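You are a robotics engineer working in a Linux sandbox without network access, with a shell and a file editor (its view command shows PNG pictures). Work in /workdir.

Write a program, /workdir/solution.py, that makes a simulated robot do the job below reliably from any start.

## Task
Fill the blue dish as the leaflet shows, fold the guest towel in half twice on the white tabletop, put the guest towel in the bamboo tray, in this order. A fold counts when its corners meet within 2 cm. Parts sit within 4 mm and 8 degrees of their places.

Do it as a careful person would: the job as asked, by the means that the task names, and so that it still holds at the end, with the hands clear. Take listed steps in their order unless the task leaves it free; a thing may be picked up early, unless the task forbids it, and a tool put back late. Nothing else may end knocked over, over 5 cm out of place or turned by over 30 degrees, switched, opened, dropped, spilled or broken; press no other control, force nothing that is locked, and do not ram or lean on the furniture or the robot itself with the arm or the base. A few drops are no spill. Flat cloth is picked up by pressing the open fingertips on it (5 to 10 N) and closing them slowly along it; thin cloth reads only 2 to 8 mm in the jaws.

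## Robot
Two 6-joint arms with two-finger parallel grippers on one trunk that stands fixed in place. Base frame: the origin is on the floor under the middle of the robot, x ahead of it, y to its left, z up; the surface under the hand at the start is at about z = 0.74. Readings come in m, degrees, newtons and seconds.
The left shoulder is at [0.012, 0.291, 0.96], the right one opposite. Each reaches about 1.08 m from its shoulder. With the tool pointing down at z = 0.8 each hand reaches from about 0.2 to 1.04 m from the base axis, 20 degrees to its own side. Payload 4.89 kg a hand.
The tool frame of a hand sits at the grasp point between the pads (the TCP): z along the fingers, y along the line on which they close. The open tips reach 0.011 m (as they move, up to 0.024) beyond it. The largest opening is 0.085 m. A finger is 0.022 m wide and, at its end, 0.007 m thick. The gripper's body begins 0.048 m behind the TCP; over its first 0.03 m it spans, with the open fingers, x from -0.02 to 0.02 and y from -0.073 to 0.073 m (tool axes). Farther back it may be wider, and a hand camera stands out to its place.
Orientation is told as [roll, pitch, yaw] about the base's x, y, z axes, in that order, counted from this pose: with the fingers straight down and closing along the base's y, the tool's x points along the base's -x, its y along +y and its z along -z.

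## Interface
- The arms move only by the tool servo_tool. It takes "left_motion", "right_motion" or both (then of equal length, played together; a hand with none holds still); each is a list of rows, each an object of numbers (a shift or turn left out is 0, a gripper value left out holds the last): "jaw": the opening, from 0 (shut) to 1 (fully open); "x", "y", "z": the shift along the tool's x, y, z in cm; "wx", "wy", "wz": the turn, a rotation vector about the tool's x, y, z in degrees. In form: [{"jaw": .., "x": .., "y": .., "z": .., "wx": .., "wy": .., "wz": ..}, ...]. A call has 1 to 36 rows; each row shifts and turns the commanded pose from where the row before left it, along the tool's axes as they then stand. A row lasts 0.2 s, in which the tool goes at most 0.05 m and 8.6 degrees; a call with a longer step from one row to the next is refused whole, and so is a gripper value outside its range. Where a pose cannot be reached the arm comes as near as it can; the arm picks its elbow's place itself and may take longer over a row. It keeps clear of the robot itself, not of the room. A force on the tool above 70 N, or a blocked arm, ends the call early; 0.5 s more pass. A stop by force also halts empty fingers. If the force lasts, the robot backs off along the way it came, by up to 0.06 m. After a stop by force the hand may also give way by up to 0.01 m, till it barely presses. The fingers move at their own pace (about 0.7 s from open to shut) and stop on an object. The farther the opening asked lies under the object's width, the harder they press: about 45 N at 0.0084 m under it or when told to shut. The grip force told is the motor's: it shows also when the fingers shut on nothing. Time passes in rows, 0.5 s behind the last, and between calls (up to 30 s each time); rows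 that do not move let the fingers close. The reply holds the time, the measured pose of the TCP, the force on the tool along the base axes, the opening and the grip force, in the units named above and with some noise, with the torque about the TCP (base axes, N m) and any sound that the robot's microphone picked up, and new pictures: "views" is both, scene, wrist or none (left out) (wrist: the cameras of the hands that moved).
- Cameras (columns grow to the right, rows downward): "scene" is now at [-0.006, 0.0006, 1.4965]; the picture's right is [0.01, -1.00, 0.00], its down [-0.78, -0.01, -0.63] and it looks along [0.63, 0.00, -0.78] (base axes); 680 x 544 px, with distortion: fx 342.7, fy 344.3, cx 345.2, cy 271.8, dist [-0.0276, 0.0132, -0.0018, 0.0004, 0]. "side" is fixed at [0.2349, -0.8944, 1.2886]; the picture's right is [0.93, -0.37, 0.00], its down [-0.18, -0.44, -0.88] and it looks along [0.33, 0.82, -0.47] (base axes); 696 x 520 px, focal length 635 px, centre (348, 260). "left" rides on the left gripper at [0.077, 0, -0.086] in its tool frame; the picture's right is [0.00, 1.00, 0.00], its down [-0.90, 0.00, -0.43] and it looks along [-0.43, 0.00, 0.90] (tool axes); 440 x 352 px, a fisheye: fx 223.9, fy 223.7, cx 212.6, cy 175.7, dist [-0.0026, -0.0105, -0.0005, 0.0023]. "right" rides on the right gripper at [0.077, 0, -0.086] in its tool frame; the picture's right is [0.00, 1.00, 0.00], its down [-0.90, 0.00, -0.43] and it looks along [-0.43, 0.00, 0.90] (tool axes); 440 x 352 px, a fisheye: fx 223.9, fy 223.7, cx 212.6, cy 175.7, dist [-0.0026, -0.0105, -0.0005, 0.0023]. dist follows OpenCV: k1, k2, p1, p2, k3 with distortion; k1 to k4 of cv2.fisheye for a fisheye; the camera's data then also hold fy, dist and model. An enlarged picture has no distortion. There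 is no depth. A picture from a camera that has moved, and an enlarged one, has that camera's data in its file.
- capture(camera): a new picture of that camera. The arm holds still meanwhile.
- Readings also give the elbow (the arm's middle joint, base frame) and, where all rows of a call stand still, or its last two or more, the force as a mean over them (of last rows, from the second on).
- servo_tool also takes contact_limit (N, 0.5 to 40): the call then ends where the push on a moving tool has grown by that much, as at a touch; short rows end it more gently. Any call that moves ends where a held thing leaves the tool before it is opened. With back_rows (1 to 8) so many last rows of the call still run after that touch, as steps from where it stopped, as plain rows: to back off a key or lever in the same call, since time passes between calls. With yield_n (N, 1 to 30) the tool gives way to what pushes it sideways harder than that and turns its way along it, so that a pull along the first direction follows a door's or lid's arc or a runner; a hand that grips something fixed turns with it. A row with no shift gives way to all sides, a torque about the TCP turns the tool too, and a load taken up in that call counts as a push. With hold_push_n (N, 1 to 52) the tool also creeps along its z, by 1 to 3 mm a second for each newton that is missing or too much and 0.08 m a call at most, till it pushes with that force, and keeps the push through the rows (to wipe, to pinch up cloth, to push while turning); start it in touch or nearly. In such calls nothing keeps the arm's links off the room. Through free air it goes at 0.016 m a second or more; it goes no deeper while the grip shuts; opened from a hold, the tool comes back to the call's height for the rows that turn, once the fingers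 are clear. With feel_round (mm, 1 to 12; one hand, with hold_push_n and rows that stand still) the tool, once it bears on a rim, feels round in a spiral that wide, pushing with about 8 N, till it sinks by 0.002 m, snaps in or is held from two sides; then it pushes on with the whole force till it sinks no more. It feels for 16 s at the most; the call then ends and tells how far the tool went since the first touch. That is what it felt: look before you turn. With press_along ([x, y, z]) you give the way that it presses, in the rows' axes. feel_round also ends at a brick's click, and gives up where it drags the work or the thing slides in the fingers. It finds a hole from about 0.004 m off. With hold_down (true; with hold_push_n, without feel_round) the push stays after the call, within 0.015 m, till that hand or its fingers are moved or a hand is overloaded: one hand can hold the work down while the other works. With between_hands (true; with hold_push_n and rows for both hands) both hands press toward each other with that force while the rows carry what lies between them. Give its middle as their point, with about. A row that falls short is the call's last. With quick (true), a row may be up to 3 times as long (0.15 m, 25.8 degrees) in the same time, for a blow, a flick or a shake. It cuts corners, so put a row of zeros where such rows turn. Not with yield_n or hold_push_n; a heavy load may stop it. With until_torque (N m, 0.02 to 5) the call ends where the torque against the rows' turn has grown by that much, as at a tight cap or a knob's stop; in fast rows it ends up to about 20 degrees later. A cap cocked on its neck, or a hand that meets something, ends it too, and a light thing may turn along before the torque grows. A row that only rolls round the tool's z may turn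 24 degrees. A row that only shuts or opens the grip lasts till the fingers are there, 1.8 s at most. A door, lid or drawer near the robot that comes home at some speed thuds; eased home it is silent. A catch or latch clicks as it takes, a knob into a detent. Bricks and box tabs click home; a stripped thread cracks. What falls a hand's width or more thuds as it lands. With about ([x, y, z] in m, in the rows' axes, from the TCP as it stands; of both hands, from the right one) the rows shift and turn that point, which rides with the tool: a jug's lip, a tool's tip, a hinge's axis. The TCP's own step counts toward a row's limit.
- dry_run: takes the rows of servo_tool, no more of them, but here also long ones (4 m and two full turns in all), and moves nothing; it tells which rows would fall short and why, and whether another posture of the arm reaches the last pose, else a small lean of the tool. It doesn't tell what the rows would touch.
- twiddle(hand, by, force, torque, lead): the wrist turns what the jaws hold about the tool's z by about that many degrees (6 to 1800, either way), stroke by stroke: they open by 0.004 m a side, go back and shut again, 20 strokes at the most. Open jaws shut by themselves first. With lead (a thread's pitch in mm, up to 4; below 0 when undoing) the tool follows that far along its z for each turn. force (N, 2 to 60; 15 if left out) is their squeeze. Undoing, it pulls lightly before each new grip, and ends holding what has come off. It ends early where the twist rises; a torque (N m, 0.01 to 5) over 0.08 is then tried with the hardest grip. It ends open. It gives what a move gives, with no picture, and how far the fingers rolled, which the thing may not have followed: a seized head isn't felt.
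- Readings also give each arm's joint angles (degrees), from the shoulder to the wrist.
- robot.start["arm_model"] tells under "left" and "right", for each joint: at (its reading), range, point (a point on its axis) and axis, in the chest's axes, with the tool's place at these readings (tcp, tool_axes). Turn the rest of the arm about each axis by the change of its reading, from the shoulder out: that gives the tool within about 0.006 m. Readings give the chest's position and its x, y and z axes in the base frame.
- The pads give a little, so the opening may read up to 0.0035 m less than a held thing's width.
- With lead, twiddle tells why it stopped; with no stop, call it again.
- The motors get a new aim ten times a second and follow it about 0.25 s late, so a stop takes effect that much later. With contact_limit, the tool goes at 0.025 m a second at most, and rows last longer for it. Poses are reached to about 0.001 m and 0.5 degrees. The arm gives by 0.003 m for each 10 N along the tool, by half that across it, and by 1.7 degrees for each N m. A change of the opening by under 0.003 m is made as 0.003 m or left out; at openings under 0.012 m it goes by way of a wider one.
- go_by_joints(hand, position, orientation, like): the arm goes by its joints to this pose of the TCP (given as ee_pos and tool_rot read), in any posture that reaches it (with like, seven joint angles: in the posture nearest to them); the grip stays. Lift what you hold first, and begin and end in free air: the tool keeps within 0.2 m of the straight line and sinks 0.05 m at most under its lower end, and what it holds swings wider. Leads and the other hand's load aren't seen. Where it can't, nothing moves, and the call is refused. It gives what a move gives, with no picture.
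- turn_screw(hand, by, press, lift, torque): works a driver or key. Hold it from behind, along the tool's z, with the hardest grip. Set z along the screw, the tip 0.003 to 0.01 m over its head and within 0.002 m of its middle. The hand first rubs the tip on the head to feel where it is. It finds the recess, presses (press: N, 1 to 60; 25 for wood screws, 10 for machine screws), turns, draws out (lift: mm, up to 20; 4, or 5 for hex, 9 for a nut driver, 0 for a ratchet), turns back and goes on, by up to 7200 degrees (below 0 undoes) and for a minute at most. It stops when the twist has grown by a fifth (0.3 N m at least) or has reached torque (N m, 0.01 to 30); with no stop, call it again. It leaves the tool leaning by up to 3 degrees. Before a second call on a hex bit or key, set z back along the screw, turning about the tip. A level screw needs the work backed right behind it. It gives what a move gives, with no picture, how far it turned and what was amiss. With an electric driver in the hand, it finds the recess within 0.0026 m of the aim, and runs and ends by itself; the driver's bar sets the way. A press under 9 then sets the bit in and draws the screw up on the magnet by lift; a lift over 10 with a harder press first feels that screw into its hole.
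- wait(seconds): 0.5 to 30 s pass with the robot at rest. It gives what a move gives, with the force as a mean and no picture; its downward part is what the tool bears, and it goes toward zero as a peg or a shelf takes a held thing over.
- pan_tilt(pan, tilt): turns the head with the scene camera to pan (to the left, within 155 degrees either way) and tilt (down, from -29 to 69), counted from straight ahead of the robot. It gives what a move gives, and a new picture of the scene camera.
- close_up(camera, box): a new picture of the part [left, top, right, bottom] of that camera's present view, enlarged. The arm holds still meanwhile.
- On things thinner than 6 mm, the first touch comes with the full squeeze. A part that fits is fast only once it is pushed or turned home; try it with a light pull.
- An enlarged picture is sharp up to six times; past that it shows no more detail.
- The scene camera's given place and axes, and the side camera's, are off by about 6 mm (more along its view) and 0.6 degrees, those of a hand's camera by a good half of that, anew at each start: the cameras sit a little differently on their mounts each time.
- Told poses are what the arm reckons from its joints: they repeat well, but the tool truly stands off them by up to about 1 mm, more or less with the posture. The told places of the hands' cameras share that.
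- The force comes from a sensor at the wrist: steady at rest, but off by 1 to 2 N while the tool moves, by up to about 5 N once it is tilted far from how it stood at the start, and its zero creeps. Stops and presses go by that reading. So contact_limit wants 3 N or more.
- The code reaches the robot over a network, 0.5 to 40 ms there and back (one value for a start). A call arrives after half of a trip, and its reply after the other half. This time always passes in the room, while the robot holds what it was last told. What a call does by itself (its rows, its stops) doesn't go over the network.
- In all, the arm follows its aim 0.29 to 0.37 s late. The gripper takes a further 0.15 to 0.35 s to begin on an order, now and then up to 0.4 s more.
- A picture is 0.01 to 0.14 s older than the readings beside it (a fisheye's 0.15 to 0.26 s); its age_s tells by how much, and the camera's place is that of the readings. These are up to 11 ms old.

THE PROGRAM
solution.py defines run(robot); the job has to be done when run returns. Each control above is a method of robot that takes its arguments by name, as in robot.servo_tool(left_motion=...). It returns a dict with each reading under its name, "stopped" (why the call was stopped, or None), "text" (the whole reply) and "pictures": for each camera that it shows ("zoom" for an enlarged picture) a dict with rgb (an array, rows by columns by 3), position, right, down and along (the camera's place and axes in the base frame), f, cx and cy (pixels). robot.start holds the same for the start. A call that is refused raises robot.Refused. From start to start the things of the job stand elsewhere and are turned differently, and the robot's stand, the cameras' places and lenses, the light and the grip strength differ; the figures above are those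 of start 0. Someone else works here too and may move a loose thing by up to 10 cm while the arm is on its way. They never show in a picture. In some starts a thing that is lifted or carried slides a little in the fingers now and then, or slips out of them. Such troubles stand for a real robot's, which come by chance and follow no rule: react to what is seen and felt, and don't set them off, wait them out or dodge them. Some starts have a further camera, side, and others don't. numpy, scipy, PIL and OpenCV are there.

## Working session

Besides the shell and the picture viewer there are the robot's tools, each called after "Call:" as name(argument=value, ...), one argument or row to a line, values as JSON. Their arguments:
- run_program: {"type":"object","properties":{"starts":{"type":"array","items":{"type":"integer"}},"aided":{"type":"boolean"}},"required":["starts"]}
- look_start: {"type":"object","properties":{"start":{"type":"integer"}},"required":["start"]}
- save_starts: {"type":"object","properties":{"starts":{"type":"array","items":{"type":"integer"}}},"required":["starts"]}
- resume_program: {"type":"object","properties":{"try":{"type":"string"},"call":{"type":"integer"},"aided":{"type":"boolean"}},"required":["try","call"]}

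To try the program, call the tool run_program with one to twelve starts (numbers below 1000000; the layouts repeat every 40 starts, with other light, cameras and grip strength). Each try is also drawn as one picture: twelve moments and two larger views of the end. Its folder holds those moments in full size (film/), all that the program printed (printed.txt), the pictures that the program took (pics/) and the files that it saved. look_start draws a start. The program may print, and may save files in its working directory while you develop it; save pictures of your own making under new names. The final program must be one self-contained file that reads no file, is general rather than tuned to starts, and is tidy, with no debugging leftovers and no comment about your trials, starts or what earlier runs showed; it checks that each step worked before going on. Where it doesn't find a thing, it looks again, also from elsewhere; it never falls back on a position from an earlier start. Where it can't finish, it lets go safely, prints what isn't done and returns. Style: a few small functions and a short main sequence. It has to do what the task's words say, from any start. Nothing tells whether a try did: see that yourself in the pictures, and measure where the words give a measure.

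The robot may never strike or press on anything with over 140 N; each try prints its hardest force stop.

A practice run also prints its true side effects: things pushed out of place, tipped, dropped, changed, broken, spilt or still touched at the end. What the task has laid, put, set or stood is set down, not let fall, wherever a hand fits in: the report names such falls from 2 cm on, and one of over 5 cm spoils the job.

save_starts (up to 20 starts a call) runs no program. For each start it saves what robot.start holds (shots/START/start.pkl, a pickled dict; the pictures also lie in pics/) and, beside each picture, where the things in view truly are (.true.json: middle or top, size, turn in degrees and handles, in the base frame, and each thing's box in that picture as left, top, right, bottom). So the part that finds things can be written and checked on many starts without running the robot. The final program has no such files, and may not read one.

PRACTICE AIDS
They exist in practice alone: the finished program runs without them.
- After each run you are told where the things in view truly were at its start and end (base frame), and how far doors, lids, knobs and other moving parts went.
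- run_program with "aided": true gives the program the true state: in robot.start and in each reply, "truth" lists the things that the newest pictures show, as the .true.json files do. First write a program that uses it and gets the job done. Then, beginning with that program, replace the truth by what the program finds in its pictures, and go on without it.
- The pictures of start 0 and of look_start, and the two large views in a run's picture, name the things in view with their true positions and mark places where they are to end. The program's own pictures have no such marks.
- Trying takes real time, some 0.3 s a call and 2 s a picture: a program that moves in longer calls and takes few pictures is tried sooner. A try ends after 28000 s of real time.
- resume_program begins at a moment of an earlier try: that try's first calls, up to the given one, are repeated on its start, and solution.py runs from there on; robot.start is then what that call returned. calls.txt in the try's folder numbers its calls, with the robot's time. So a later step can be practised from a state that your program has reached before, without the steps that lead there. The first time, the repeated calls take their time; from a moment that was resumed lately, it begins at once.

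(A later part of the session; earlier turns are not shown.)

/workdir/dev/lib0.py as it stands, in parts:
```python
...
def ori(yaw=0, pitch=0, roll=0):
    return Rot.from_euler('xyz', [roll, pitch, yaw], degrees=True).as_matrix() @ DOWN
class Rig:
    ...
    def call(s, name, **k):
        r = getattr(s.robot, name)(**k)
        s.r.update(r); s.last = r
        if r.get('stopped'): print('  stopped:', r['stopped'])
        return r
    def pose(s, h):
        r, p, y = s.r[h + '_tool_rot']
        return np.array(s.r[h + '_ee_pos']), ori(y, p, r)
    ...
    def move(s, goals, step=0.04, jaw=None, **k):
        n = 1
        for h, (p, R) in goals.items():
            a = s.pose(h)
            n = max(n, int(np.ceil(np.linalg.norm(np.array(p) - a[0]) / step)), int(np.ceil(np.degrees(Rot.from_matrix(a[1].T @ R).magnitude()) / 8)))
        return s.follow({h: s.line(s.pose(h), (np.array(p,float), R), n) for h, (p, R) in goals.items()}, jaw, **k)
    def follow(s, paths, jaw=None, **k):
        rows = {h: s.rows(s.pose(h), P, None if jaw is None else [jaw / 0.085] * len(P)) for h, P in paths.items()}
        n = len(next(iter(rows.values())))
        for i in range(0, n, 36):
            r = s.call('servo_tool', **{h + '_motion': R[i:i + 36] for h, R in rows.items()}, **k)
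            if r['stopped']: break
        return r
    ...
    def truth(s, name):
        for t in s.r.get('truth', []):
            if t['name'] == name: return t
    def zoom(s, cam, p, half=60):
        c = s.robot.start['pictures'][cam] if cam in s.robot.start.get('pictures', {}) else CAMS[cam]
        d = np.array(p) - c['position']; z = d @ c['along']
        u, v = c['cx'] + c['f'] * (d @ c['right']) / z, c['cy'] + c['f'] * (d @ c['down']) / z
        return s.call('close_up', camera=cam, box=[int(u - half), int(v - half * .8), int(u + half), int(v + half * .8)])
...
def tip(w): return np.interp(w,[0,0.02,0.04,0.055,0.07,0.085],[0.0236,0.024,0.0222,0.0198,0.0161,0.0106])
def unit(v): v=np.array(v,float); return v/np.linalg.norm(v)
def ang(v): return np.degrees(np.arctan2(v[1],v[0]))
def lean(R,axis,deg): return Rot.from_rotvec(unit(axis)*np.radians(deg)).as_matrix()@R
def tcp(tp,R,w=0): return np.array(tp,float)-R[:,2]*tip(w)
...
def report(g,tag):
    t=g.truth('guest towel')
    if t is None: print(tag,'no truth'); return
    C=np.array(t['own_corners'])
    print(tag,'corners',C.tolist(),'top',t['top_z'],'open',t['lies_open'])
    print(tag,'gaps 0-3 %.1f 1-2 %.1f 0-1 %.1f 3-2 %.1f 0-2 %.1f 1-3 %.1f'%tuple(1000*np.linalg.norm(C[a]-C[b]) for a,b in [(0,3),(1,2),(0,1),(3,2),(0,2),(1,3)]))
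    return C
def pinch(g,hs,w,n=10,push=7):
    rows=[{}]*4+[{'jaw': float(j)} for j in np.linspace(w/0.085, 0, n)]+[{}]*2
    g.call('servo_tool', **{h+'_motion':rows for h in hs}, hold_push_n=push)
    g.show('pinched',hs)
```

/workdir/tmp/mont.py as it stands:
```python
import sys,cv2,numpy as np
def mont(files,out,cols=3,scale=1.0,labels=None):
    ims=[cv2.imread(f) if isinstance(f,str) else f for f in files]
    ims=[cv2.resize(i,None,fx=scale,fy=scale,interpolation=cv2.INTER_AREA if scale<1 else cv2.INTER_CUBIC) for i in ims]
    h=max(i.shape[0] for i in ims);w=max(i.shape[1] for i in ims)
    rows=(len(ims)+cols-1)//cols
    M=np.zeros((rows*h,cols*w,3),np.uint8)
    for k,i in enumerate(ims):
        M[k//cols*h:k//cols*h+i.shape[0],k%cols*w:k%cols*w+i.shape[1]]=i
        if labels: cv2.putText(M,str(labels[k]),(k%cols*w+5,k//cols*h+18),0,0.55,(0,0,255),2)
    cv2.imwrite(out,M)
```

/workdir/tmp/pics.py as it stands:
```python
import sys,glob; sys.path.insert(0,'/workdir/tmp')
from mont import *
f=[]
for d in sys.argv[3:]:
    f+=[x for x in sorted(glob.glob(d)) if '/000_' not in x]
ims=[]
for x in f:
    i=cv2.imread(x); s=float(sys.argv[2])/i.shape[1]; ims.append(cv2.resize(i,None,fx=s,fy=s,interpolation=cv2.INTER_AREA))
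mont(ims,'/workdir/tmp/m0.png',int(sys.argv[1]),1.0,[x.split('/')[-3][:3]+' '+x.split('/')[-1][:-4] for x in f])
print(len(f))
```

Call:
run_program(
  starts=[0,2,7],
  aided=true,
)

```text
start 0: the program ran to its end; ended at 22 s after 13 calls; force stops 0; side effects: none; picture: runs/004_start0/film.png
truly, at the start (base frame, m): guest dish middle [0.462, -0.348, 0.748], turned -84.0 degrees; slatted drainer middle [0.561, -0.303, 0.748], turned 93.0 degrees; guest soap middle [0.716, -0.311, 0.751], turned -67.0 degrees; guest nailbrush middle [0.64, -0.495, 0.754], turned -67.0 degrees; guest towel middle [0.637, 0.018, 0.743], its own corners [[0.47, 0.218, 0.743], [0.522, -0.2, 0.743], [0.797, -0.177, 0.743], [0.745, 0.241, 0.743]], 100% lying open; white tabletop top [0.72, 0.0, 0.74], turned -90.0 degrees; bamboo tray top [0.58, 0.385, 0.745], turned -90.0 degrees; leaflet middle [0.912, -0.191, 0.873], turned -92.0 degrees; bamboo tray middle [0.58, 0.385, 0.751], turned -90.0 degrees
truly, at the end (base frame, m): guest dish middle [0.462, -0.348, 0.748], turned -84.0 degrees; slatted drainer middle [0.561, -0.303, 0.748], turned 93.0 degrees; guest soap middle [0.716, -0.311, 0.751], turned -67.0 degrees; guest nailbrush middle [0.64, -0.495, 0.754], turned -67.0 degrees; guest towel middle [0.555, 0.014, 0.746], its own corners [[0.484, 0.22, 0.743], [0.547, -0.196, 0.743], [0.498, -0.199, 0.744], [0.453, 0.215, 0.749]], 58% lying open; white tabletop top [0.72, 0.0, 0.74], turned -90.0 degrees; bamboo tray top [0.58, 0.385, 0.745], turned -90.0 degrees; bamboo tray middle [0.58, 0.385, 0.751], turned -90.0 degrees; leaflet middle [0.912, -0.191, 0.873], turned -92.0 degrees
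variant 0
pinched left t 10.9 [0.7313, 0.2184, 0.7673] [0.0, 0.1, -83.2] F [0.4, -2.1, 6.8] w 0.0039 44.9
pinched right t 10.9 [0.7786, -0.1596, 0.7666] [-0.1, 0.0, 97.0] F [-1.9, 1.4, 7.7] w 0.0039 45.3
down left t 16.7 [0.4713, 0.1985, 0.7763] [45.2, 0.0, -82.9] F [3.5, -0.6, 1.6] w 0.0039 44.6
down right t 16.7 [0.5186, -0.1799, 0.7759] [-45.3, 0.0, 97.0] F [0.0, 1.3, 0.3] w 0.0039 45.0
held corners [[0.484, 0.22, 0.743], [0.549, -0.196, 0.743], [0.538, -0.195, 0.761], [0.487, 0.22, 0.76]] top 0.778 open 0.47
held gaps 0-3 17.3 1-2 21.1 0-1 421.0 3-2 418.1 0-2 418.9 1-3 420.9
end corners [[0.484, 0.22, 0.743], [0.547, -0.196, 0.743], [0.498, -0.199, 0.744], [0.453, 0.215, 0.749]] top 0.76 open 0.58
end gaps 0-3 32.0 1-2 49.1 0-1 420.7 3-2 416.5 0-2 419.2 1-3 421.7
real 123.2968852519989

start 2: the program crashed; ended at 15 s after 7 calls; force stops 0; side effects: guest towel is still touched; picture: runs/004_start2/film.png
truly, at the start (base frame, m): guest dish middle [0.537, -0.416, 0.748], turned 70.0 degrees; slatted drainer middle [0.786, -0.249, 0.748], turned 144.0 degrees; guest soap middle [0.5, -0.275, 0.751], turned -163.0 degrees; guest nailbrush middle [0.673, -0.313, 0.754], turned -122.0 degrees; guest towel middle [0.599, 0.076, 0.743], its own corners [[0.439, 0.281, 0.743], [0.477, -0.138, 0.743], [0.753, -0.124, 0.743], [0.715, 0.295, 0.743]], 100% lying open; white tabletop top [0.77, 0.05, 0.74], turned -90.0 degrees; bamboo tray top [0.63, 0.435, 0.745], turned -90.0 degrees; bamboo tray middle [0.63, 0.435, 0.751], turned -90.0 degrees
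truly, at the end (base frame, m): guest dish middle [0.537, -0.416, 0.748], turned 70.0 degrees; slatted drainer middle [0.786, -0.249, 0.748], turned 144.0 degrees; guest soap middle [0.5, -0.275, 0.751], turned -163.0 degrees; guest nailbrush middle [0.673, -0.313, 0.754], turned -122.0 degrees; guest towel middle [0.605, 0.073, 0.746], its own corners [[0.45, 0.281, 0.743], [0.49, -0.138, 0.743], [0.72, -0.122, 0.778], [0.726, 0.281, 0.743]], 99% lying open; white tabletop top [0.77, 0.05, 0.74], turned -90.0 degrees; bamboo tray top [0.63, 0.435, 0.745], turned -90.0 degrees; bamboo tray middle [0.63, 0.435, 0.751], turned -90.0 degrees; leaflet middle [0.975, -0.16, 0.873], turned -96.0 degrees
variant 1
pinched left t 14.2 [0.6977, 0.2727, 0.7678] [0.2, 0.0, -85.1] F [0.8, -0.2, 6.5] w 0.0 2.5
pinched right t 14.2 [0.7315, -0.1057, 0.7684] [-0.4, -0.3, 95.1] F [-0.8, 1.8, 7.6] w 0.0039 31.0
  stopped: stopped in row 4 (left hand): the held thing left the tool; the commanded pose is now the measured one
Traceback (most recent call last):
  File "solution.py", line 99, in run
    g.follow({h:path(h,np.linspace(0.5,1,11)[1:]) for h in H},views='wrist')
    ~~~~~~~~^^^^^^^^^^^^^^^^^^^^^^^^^^^^^^^^^^^^^^^^^^^^^^^^^^^^^^^^^^^^^^^^
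  File "solution.py", line 39, in follow
    r = s.call('servo_tool', **{h + '_motion': R[i:i + 36] for h, R in rows.items()}, **k)
  File "solution.py", line 11, in call
    r = getattr(s.robot, name)(**k)
Refused: row 1 steps farther than a row can; nothing moved

start 7: the program ran to its end; ended at 27 s after 13 calls; force stops 0; side effects: none; picture: runs/004_start7/film.png
truly, at the start (base frame, m): guest dish middle [0.464, -0.47, 0.748], turned 60.0 degrees; slatted drainer middle [0.708, -0.415, 0.748], turned -84.0 degrees; guest soap middle [0.608, -0.32, 0.751], turned 71.0 degrees; guest nailbrush middle [0.586, -0.438, 0.754], turned 52.0 degrees; guest towel middle [0.606, -0.043, 0.743], its own corners [[0.422, 0.141, 0.743], [0.509, -0.27, 0.743], [0.781, -0.224, 0.743], [0.694, 0.188, 0.743]], 100% lying open; white tabletop top [0.72, -0.05, 0.74], turned -90.0 degrees; bamboo tray top [0.58, 0.335, 0.745], turned -90.0 degrees; bamboo tray middle [0.58, 0.335, 0.751], turned -90.0 degrees
truly, at the end (base frame, m): guest dish middle [0.464, -0.47, 0.748], turned 60.0 degrees; slatted drainer middle [0.708, -0.415, 0.748], turned -84.0 degrees; guest soap middle [0.608, -0.32, 0.751], turned 71.0 degrees; guest nailbrush middle [0.586, -0.438, 0.754], turned 52.0 degrees; guest towel middle [0.509, -0.057, 0.749], its own corners [[0.422, 0.138, 0.743], [0.512, -0.262, 0.743], [0.541, -0.256, 0.757], [0.461, 0.143, 0.756]], 44% lying open; white tabletop top [0.72, -0.05, 0.74], turned -90.0 degrees; bamboo tray top [0.58, 0.335, 0.745], turned -90.0 degrees; bamboo tray middle [0.58, 0.335, 0.751], turned -90.0 degrees; leaflet middle [0.939, -0.375, 0.873], turned -91.0 degrees
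variant 2
pinched left t 14.8 [0.6821, 0.163, 0.7672] [-0.4, -0.1, 11.9] F [2.7, -11.3, 6.6] w 0.0064 15.2
pinched right t 14.8 [0.7598, -0.205, 0.7671] [0.9, -0.4, 12.2] F [-2.9, 12.9, 6.4] w 0.004 44.0
down left t 20.1 [0.4268, 0.123, 0.7783] [-0.1, -44.8, 11.5] F [4.2, -21.1, 2.5] w 0.0073 19.6
down right t 20.1 [0.5055, -0.252, 0.7782] [-0.2, -45.2, 12.9] F [-6.5, 21.3, -0.1] w 0.0044 44.2
held corners [[0.421, 0.143, 0.742], [0.515, -0.267, 0.743], [0.535, -0.247, 0.772], [0.456, 0.13, 0.772]] top 0.782 open 0.43
held gaps 0-3 47.9 1-2 40.5 0-1 420.6 3-2 385.2 0-2 407.4 1-3 402.4
end corners [[0.422, 0.138, 0.743], [0.512, -0.262, 0.743], [0.541, -0.256, 0.757], [0.461, 0.143, 0.756]] top 0.764 open 0.44
end gaps 0-3 41.4 1-2 32.8 0-1 410.0 3-2 406.9 0-2 411.8 1-3 408.4
real 145.83471417427063
```

```bash
cd /workdir; ls runs
```

```text
002_start0
003_start0
004_start0
004_start2
004_start7
```

```bash
cd /workdir; python3 tmp/pics.py 5 400 'runs/004_start0/pics/*zoom.png' 'runs/004_start7/pics/*zoom.png' 'runs/004_start0/pics/*[t].png'
```

```text
16
```

View /workdir/tmp/m0.png

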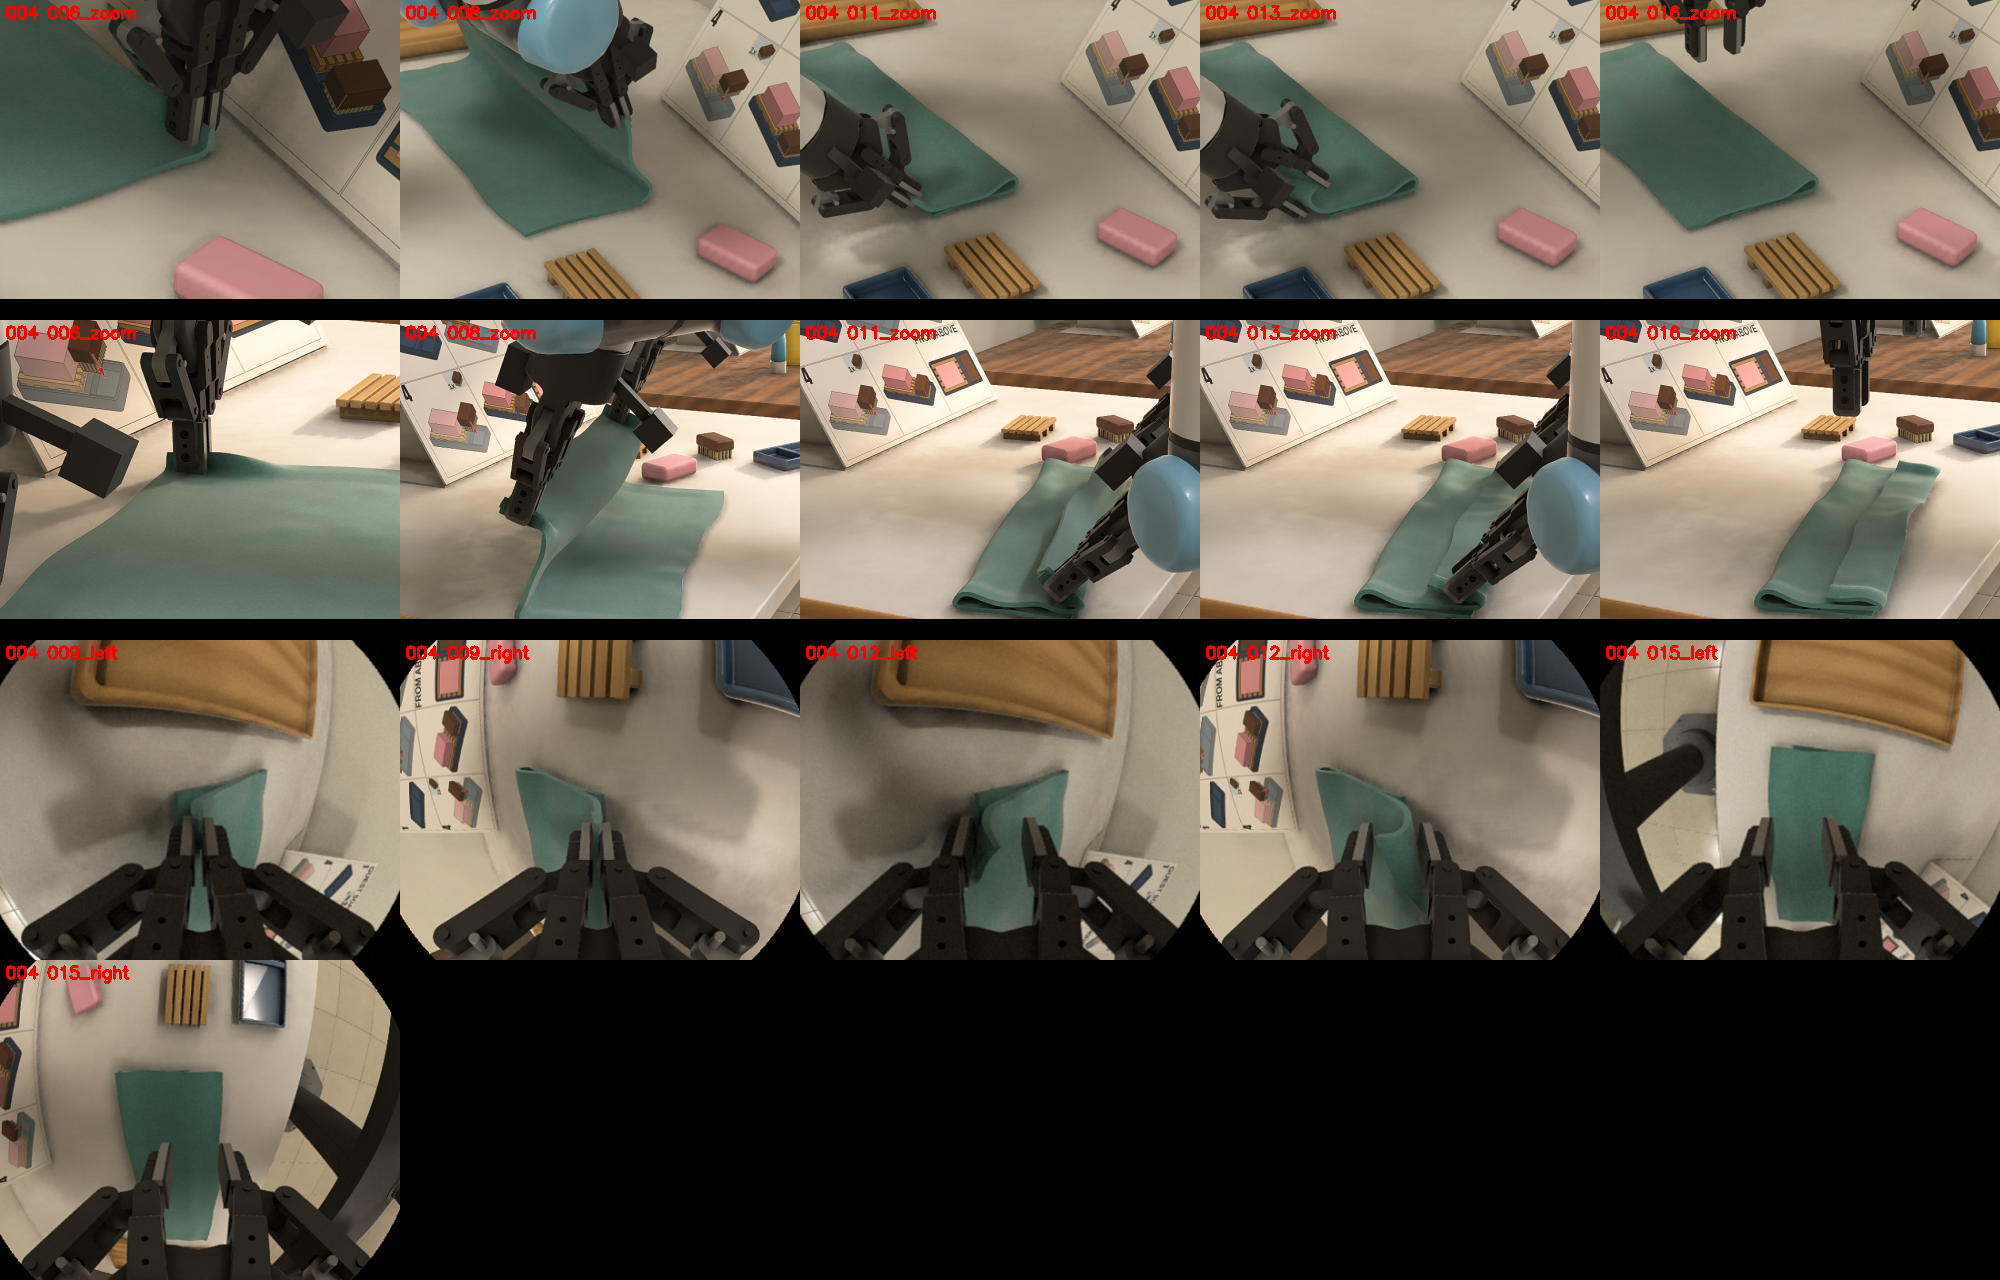

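```bash
cd /workdir; cat > dev/e3.py <<'E'
def fold(g,A,B,R,axis,w,height,tilt,zend,n=20,zoom=None):
    H=list(A)
    def path(h,ts):
        out=[]
        for t in ts:
            a=np.pi*t
            p=A[h]+(B[h]-A[h])*(1-np.cos(a))/2
            p[2]=0.745+height*np.sin(a)+zend*t
            Q=lean(R[h],axis,tilt*t)
            out.append((tcp(p,Q),Q))
        return out
    g.follow({h:path(h,np.linspace(0,0.5,n//2+1)[1:]) for h in H})
    if zoom is not None: g.zoom('side',zoom,130)
    g.follow({h:path(h,np.linspace(0.5,1,n//2+1)[1:]) for h in H})
    if zoom is not None: g.zoom('side',zoom,130); report(g,'held')
    g.call('servo_tool',**{h+'_motion':[{'jaw':0.4},{},{}] for h in H})
    g.move({h:(g.pose(h)[0]-g.pose(h)[1][:,2]*0.07,g.pose(h)[1]) for h in H},step=0.02)
def run(robot):
    g = Rig(robot)
    C = np.array(g.truth('guest towel')['own_corners'])
    V=[0.47,0.439,0.422,0.499].index(C[0][0]) if C[0][0] in [0.47,0.439,0.422,0.499] else 4
    t0=time.time()
    w,inset,side,tilt,yawoff=(0.04,0.016,0.025,45,90)
    print('variant',V)
    u=unit(C[0]-C[1]+C[3]-C[2]); v=np.cross(u,Z)   # u left, v far
    yaw=ang(v)
    far={'left':C[3]-v*inset-u*side,'right':C[2]-v*inset+u*side}
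    near={'left':C[0]+v*0.052-u*side,'right':C[1]+v*0.052+u*side}
    R={'left':ori(yaw-yawoff),'right':ori(yaw+yawoff)}
    H=['left','right']
    g.move({h:([*far[h][:2],0.85],R[h]) for h in H},jaw=w)
    g.move({h:([*far[h][:2],0.744+tip(w)+0.002],R[h]) for h in H},step=0.03)
    pinch(g,H,w)
    fold(g,far,near,R,u,w,0.085,-45,0.015)
    g.move({'left':(near['left']+[0,0,0.2],ori(yaw)),'right':([0.45,-0.5,0.95],ori(45))})
    g.zoom('side',(C[0]+C[1])/2+[0.07,0,0],170)
    C=report(g,'fold1')
    w,frac=[(0.05,0.5),(0.04,0.5),(0.065,0.5),(0.05,0.3),(0.05,0.65)][V]
    u=unit(C[0]-C[1]+C[3]-C[2]); v=np.cross(u,Z)
    e=(C[1]+C[2])/2+v*0.135*frac; f=(C[0]+C[3])/2+v*0.135*frac
    A={'left':e+u*(w/2-0.006)}; B={'left':f-u*(w-0.008)+u*0.0-u*(w/2-0.006)*1.0}
    R={'left':ori(ang(v))}
    g.move({'left':([*A['left'][:2],0.85],R['left'])},jaw=w)
    g.move({'left':([*A['left'][:2],0.750+tip(w)+0.002],R['left'])},step=0.03)
    pinch(g,['left'],w)
    g.zoom('side',e,70)
    g.call('close_up',camera='left',box=[150,110,280,240])
    fold(g,A,B,R,v,w,0.13,-45,0.025,28,zoom=(e+f)/2+[0,0.05,0.04])
    g.move({'left':(B['left']+[0,0,0.2],R['left'])})
    g.zoom('side',f-u*0.1,110)
    report(g,'fold2')
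    g.call('close_up',camera='scene',box=[200,180,420,350])
    print('real',time.time()-t0)
E
cat dev/lib0.py dev/e3.py > solution.py
```

```text
(no output)
```

Call:
run_program(
  starts=[0,2,7,11,19],
  aided=true,
)

```text
start 0: the program ran to its end; ended at 49 s after 23 calls; force stops 0; side effects: none; picture: runs/005_start0/film.png
truly, at the start (base frame, m): guest dish middle [0.462, -0.348, 0.748], turned -84.0 degrees; slatted drainer middle [0.561, -0.303, 0.748], turned 93.0 degrees; guest soap middle [0.716, -0.311, 0.751], turned -67.0 degrees; guest nailbrush middle [0.64, -0.495, 0.754], turned -67.0 degrees; guest towel middle [0.637, 0.018, 0.743], its own corners [[0.47, 0.218, 0.743], [0.522, -0.2, 0.743], [0.797, -0.177, 0.743], [0.745, 0.241, 0.743]], 100% lying open; white tabletop top [0.72, 0.0, 0.74], turned -90.0 degrees; bamboo tray top [0.58, 0.385, 0.745], turned -90.0 degrees; leaflet middle [0.912, -0.191, 0.873], turned -92.0 degrees; bamboo tray middle [0.58, 0.385, 0.751], turned -90.0 degrees
truly, at the end (base frame, m): guest dish middle [0.462, -0.348, 0.748], turned -84.0 degrees; slatted drainer middle [0.561, -0.303, 0.748], turned 93.0 degrees; guest soap middle [0.716, -0.311, 0.751], turned -67.0 degrees; guest nailbrush middle [0.64, -0.495, 0.754], turned -67.0 degrees; guest towel middle [0.565, 0.127, 0.752], its own corners [[0.497, 0.207, 0.743], [0.496, 0.222, 0.76], [0.481, 0.238, 0.743], [0.497, 0.206, 0.748]], 30% lying open; white tabletop top [0.72, 0.0, 0.74], turned -90.0 degrees; bamboo tray top [0.58, 0.385, 0.745], turned -90.0 degrees; bamboo tray middle [0.58, 0.385, 0.751], turned -90.0 degrees
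variant 0
pinched left t 15.9 [0.7318, 0.2141, 0.7674] [0.1, 0.0, -83.0] F [-0.2, -1.5, 6.8] w 0.0057 8.4
pinched right t 15.9 [0.7787, -0.1545, 0.7669] [-0.3, -0.2, 97.1] F [-0.9, 1.3, 5.8] w 0.0039 44.6
fold1 corners [[0.482, 0.219, 0.743], [0.535, -0.197, 0.743], [0.589, -0.184, 0.755], [0.534, 0.221, 0.768]] top 0.768 open 0.47
fold1 gaps 0-3 57.7 1-2 56.8 0-1 419.4 3-2 408.9 0-2 417.1 1-3 418.7
pinched left t 36.5 [0.6279, -0.1635, 0.7733] [-0.5, -0.2, 7.8] F [1.3, -1.0, 8.5] w 0.0063 35.7
held corners [[0.497, 0.202, 0.743], [0.5, 0.16, 0.783], [0.477, 0.186, 0.788], [0.497, 0.2, 0.75]] top 0.789 open 0.24
held gaps 0-3 7.3 1-2 35.1 0-1 58.1 3-2 45.2 0-2 51.8 1-3 51.9
fold2 corners [[0.497, 0.207, 0.743], [0.496, 0.222, 0.76], [0.481, 0.238, 0.743], [0.497, 0.206, 0.748]] top 0.775 open 0.3
fold2 gaps 0-3 5.1 1-2 27.7 0-1 22.7 3-2 36.1 0-2 34.9 1-3 20.0
real 161.60929775238037

start 2: the program ran to its end; ended at 43 s after 23 calls; force stops 0; side effects: none; picture: runs/005_start2/film.png
truly, at the start (base frame, m): guest dish middle [0.537, -0.416, 0.748], turned 70.0 degrees; slatted drainer middle [0.786, -0.249, 0.748], turned 144.0 degrees; guest soap middle [0.5, -0.275, 0.751], turned -163.0 degrees; guest nailbrush middle [0.673, -0.313, 0.754], turned -122.0 degrees; guest towel middle [0.599, 0.076, 0.743], its own corners [[0.439, 0.281, 0.743], [0.477, -0.138, 0.743], [0.753, -0.124, 0.743], [0.715, 0.295, 0.743]], 100% lying open; white tabletop top [0.77, 0.05, 0.74], turned -90.0 degrees; bamboo tray top [0.63, 0.435, 0.745], turned -90.0 degrees; bamboo tray middle [0.63, 0.435, 0.751], turned -90.0 degrees
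truly, at the end (base frame, m): guest dish middle [0.537, -0.416, 0.748], turned 70.0 degrees; slatted drainer middle [0.786, -0.249, 0.748], turned 144.0 degrees; guest soap middle [0.5, -0.275, 0.751], turned -163.0 degrees; guest nailbrush middle [0.673, -0.313, 0.754], turned -122.0 degrees; guest towel middle [0.526, 0.179, 0.753], its own corners [[0.46, 0.269, 0.743], [0.46, 0.27, 0.763], [0.443, 0.281, 0.746], [0.457, 0.268, 0.749]], 29% lying open; white tabletop top [0.77, 0.05, 0.74], turned -90.0 degrees; bamboo tray top [0.63, 0.435, 0.745], turned -90.0 degrees; bamboo tray middle [0.63, 0.435, 0.751], turned -90.0 degrees
variant 1
pinched left t 10.6 [0.7013, 0.2683, 0.7677] [0.0, 0.1, -84.5] F [-1.5, -0.2, 6.7] w 0.0044 30.7
pinched right t 10.6 [0.7347, -0.1, 0.7668] [0.0, -0.3, 95.0] F [-2.7, -0.5, 8.0] w 0.0044 30.4
fold1 corners [[0.453, 0.283, 0.743], [0.494, -0.135, 0.743], [0.538, -0.127, 0.755], [0.501, 0.283, 0.77]] top 0.77 open 0.48
fold1 gaps 0-3 55.1 1-2 46.3 0-1 420.0 3-2 411.9 0-2 418.9 1-3 418.9
pinched left t 31.1 [0.5822, -0.1112, 0.7718] [-0.2, -0.3, 5.3] F [1.0, -0.5, 7.0] w 0.008 29.6
held corners [[0.46, 0.269, 0.743], [0.478, 0.209, 0.794], [0.447, 0.247, 0.797], [0.457, 0.267, 0.751]] top 0.797 open 0.25
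held gaps 0-3 8.8 1-2 49.1 0-1 80.8 3-2 51.1 0-2 59.7 1-3 75.2
fold2 corners [[0.46, 0.269, 0.743], [0.46, 0.27, 0.763], [0.443, 0.281, 0.746], [0.457, 0.268, 0.749]] top 0.777 open 0.29
fold2 gaps 0-3 6.8 1-2 26.4 0-1 20.0 3-2 19.3 0-2 21.0 1-3 14.5
real 127.45638942718506

start 7: the program ran to its end; ended at 44 s after 23 calls; force stops 0; side effects: none; picture: runs/005_start7/film.png
truly, at the start (base frame, m): guest dish middle [0.464, -0.47, 0.748], turned 60.0 degrees; slatted drainer middle [0.708, -0.415, 0.748], turned -84.0 degrees; guest soap middle [0.608, -0.32, 0.751], turned 71.0 degrees; guest nailbrush middle [0.586, -0.438, 0.754], turned 52.0 degrees; guest towel middle [0.606, -0.043, 0.743], its own corners [[0.422, 0.141, 0.743], [0.509, -0.27, 0.743], [0.781, -0.224, 0.743], [0.694, 0.188, 0.743]], 100% lying open; white tabletop top [0.72, -0.05, 0.74], turned -90.0 degrees; bamboo tray top [0.58, 0.335, 0.745], turned -90.0 degrees; bamboo tray middle [0.58, 0.335, 0.751], turned -90.0 degrees
truly, at the end (base frame, m): guest dish middle [0.464, -0.47, 0.748], turned 60.0 degrees; slatted drainer middle [0.708, -0.415, 0.748], turned -84.0 degrees; guest soap middle [0.608, -0.32, 0.751], turned 71.0 degrees; guest nailbrush middle [0.586, -0.438, 0.754], turned 52.0 degrees; guest towel middle [0.528, 0.034, 0.756], its own corners [[0.453, 0.124, 0.743], [0.468, 0.053, 0.79], [0.446, 0.103, 0.786], [0.452, 0.122, 0.751]], 25% lying open; white tabletop top [0.72, -0.05, 0.74], turned -90.0 degrees; bamboo tray top [0.58, 0.335, 0.745], turned -90.0 degrees; bamboo tray middle [0.58, 0.335, 0.751], turned -90.0 degrees
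variant 2
pinched left t 10.4 [0.6841, 0.1597, 0.7673] [0.5, 0.0, -78.3] F [-0.9, -1.8, 6.7] w 0.004 43.4
pinched right t 10.4 [0.7606, -0.2032, 0.7671] [-0.4, 0.2, 102.0] F [-2.3, -0.2, 7.7] w 0.004 43.7
fold1 corners [[0.434, 0.143, 0.743], [0.524, -0.266, 0.743], [0.575, -0.249, 0.755], [0.486, 0.15, 0.768]] top 0.768 open 0.48
fold1 gaps 0-3 58.1 1-2 55.1 0-1 418.8 3-2 409.0 0-2 416.8 1-3 418.5
pinched left t 31.6 [0.6103, -0.2171, 0.7738] [-0.3, -0.1, 13.0] F [-0.5, 0.3, 7.8] w 0.0099 35.5
held corners [[0.453, 0.123, 0.743], [0.47, 0.043, 0.775], [0.444, 0.086, 0.784], [0.452, 0.122, 0.752]] top 0.789 open 0.25
held gaps 0-3 9.1 1-2 51.0 0-1 87.8 3-2 48.8 0-2 56.0 1-3 84.2
fold2 corners [[0.453, 0.124, 0.743], [0.468, 0.053, 0.79], [0.446, 0.103, 0.786], [0.452, 0.122, 0.751]] top 0.796 open 0.25
fold2 gaps 0-3 8.3 1-2 54.8 0-1 86.5 3-2 40.3 0-2 48.4 1-3 80.9
real 137.99071621894836

start 11: the program ran to its end; ended at 44 s after 23 calls; force stops 0; side effects: none; picture: runs/005_start11/film.png
truly, at the start (base frame, m): guest dish middle [0.591, -0.276, 0.748], turned -2.0 degrees; slatted drainer middle [0.843, -0.292, 0.748], turned 118.0 degrees; guest soap middle [0.734, -0.311, 0.751], turned -68.0 degrees; guest nailbrush middle [0.669, -0.395, 0.754], turned 77.0 degrees; guest towel middle [0.673, 0.022, 0.743], its own corners [[0.499, 0.216, 0.743], [0.564, -0.2, 0.743], [0.839, -0.168, 0.743], [0.773, 0.248, 0.743]], 100% lying open; white tabletop top [0.82, 0.0, 0.74], turned -90.0 degrees; bamboo tray top [0.68, 0.385, 0.745], turned -90.0 degrees; bamboo tray middle [0.68, 0.385, 0.751], turned -90.0 degrees
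truly, at the end (base frame, m): guest dish middle [0.591, -0.276, 0.748], turned -2.0 degrees; slatted drainer middle [0.843, -0.292, 0.748], turned 118.0 degrees; guest soap middle [0.734, -0.311, 0.751], turned -68.0 degrees; guest nailbrush middle [0.669, -0.395, 0.754], turned 77.0 degrees; guest towel middle [0.589, 0.111, 0.753], its own corners [[0.517, 0.2, 0.743], [0.518, 0.196, 0.764], [0.501, 0.212, 0.748], [0.514, 0.197, 0.748]], 29% lying open; white tabletop top [0.82, 0.0, 0.74], turned -90.0 degrees; bamboo tray top [0.68, 0.385, 0.745], turned -90.0 degrees; bamboo tray middle [0.68, 0.385, 0.751], turned -90.0 degrees
variant 3
pinched left t 10.7 [0.7618, 0.2204, 0.7676] [0.1, -0.5, -81.2] F [-1.5, -1.9, 7.9] w 0.0039 39.5
pinched right t 10.7 [0.8194, -0.1451, 0.7665] [0.0, 0.0, 98.9] F [-0.2, 0.0, 5.8] w 0.0039 39.8
fold1 corners [[0.511, 0.218, 0.743], [0.581, -0.196, 0.743], [0.626, -0.185, 0.756], [0.56, 0.22, 0.769]] top 0.769 open 0.48
fold1 gaps 0-3 55.5 1-2 48.1 0-1 419.9 3-2 410.5 0-2 419.3 1-3 417.3
pinched left t 31.9 [0.6414, -0.1665, 0.7707] [-0.2, 0.0, 9.7] F [1.1, -1.3, 6.8] w 0.0097 34.4
held corners [[0.517, 0.2, 0.744], [0.534, 0.145, 0.788], [0.502, 0.162, 0.791], [0.514, 0.197, 0.751]] top 0.796 open 0.26
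held gaps 0-3 8.2 1-2 36.4 0-1 72.5 3-2 54.5 0-2 62.3 1-3 66.9
fold2 corners [[0.517, 0.2, 0.743], [0.518, 0.196, 0.764], [0.501, 0.212, 0.748], [0.514, 0.197, 0.748]] top 0.775 open 0.29
fold2 gaps 0-3 6.6 1-2 28.3 0-1 21.4 3-2 19.8 0-2 20.6 1-3 16.5
real 136.76002526283264

start 19: the program ran to its end; ended at 51 s after 23 calls; force stops 0; side effects: none; picture: runs/005_start19/film.png
truly, at the start (base frame, m): guest dish middle [0.5, -0.29, 0.748], turned -86.0 degrees; slatted drainer middle [0.64, -0.217, 0.748], turned -99.0 degrees; guest soap middle [0.562, -0.429, 0.751], turned 141.0 degrees; guest nailbrush middle [0.702, -0.311, 0.754], turned -29.0 degrees; guest towel middle [0.631, 0.061, 0.743], its own corners [[0.489, 0.279, 0.743], [0.491, -0.142, 0.743], [0.767, -0.152, 0.743], [0.765, 0.269, 0.743]], 100% lying open; white tabletop top [0.72, 0.05, 0.74], turned -90.0 degrees; bamboo tray top [0.58, 0.435, 0.745], turned -90.0 degrees; bamboo tray middle [0.58, 0.435, 0.751], turned -90.0 degrees
truly, at the end (base frame, m): guest dish middle [0.5, -0.29, 0.748], turned -86.0 degrees; slatted drainer middle [0.64, -0.217, 0.748], turned -99.0 degrees; guest soap middle [0.562, -0.429, 0.751], turned 141.0 degrees; guest nailbrush middle [0.702, -0.311, 0.754], turned -29.0 degrees; guest towel middle [0.57, 0.158, 0.753], its own corners [[0.513, 0.265, 0.743], [0.521, 0.248, 0.761], [0.491, 0.256, 0.745], [0.511, 0.263, 0.75]], 28% lying open; white tabletop top [0.72, 0.05, 0.74], turned -90.0 degrees; bamboo tray top [0.58, 0.435, 0.745], turned -90.0 degrees; bamboo tray middle [0.58, 0.435, 0.751], turned -90.0 degrees
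variant 4
pinched left t 15.7 [0.7497, 0.2433, 0.7671] [0.0, 0.1, -90.1] F [-1.2, 0.8, 6.5] w 0.0065 4.8
pinched right t 15.7 [0.751, -0.1265, 0.7669] [-0.2, -0.5, 90.3] F [-1.9, 1.2, 6.3] w 0.0046 22.3
fold1 corners [[0.502, 0.28, 0.743], [0.505, -0.139, 0.743], [0.557, -0.135, 0.756], [0.555, 0.273, 0.767]] top 0.77 open 0.47
fold1 gaps 0-3 58.6 1-2 53.7 0-1 419.0 3-2 408.2 0-2 418.8 1-3 415.7
pinched left t 38.6 [0.6192, -0.1172, 0.7711] [-0.1, -0.1, 0.3] F [-1.1, 0.8, 7.2] w 0.0122 20.9
held corners [[0.512, 0.265, 0.744], [0.541, 0.173, 0.8], [0.503, 0.183, 0.805], [0.511, 0.263, 0.754]] top 0.805 open 0.26
held gaps 0-3 10.2 1-2 39.6 0-1 111.5 3-2 95.2 0-2 102.6 1-3 105.4
fold2 corners [[0.513, 0.265, 0.743], [0.521, 0.248, 0.761], [0.491, 0.256, 0.745], [0.511, 0.263, 0.75]] top 0.776 open 0.28
fold2 gaps 0-3 7.5 1-2 34.9 0-1 26.0 3-2 21.8 0-2 23.9 1-3 21.1
real 159.1101508140564
```

```bash
cd /workdir; python3 tmp/pics.py 7 290 'runs/005_start*/pics/*zoom.png'
```

```text
35
```

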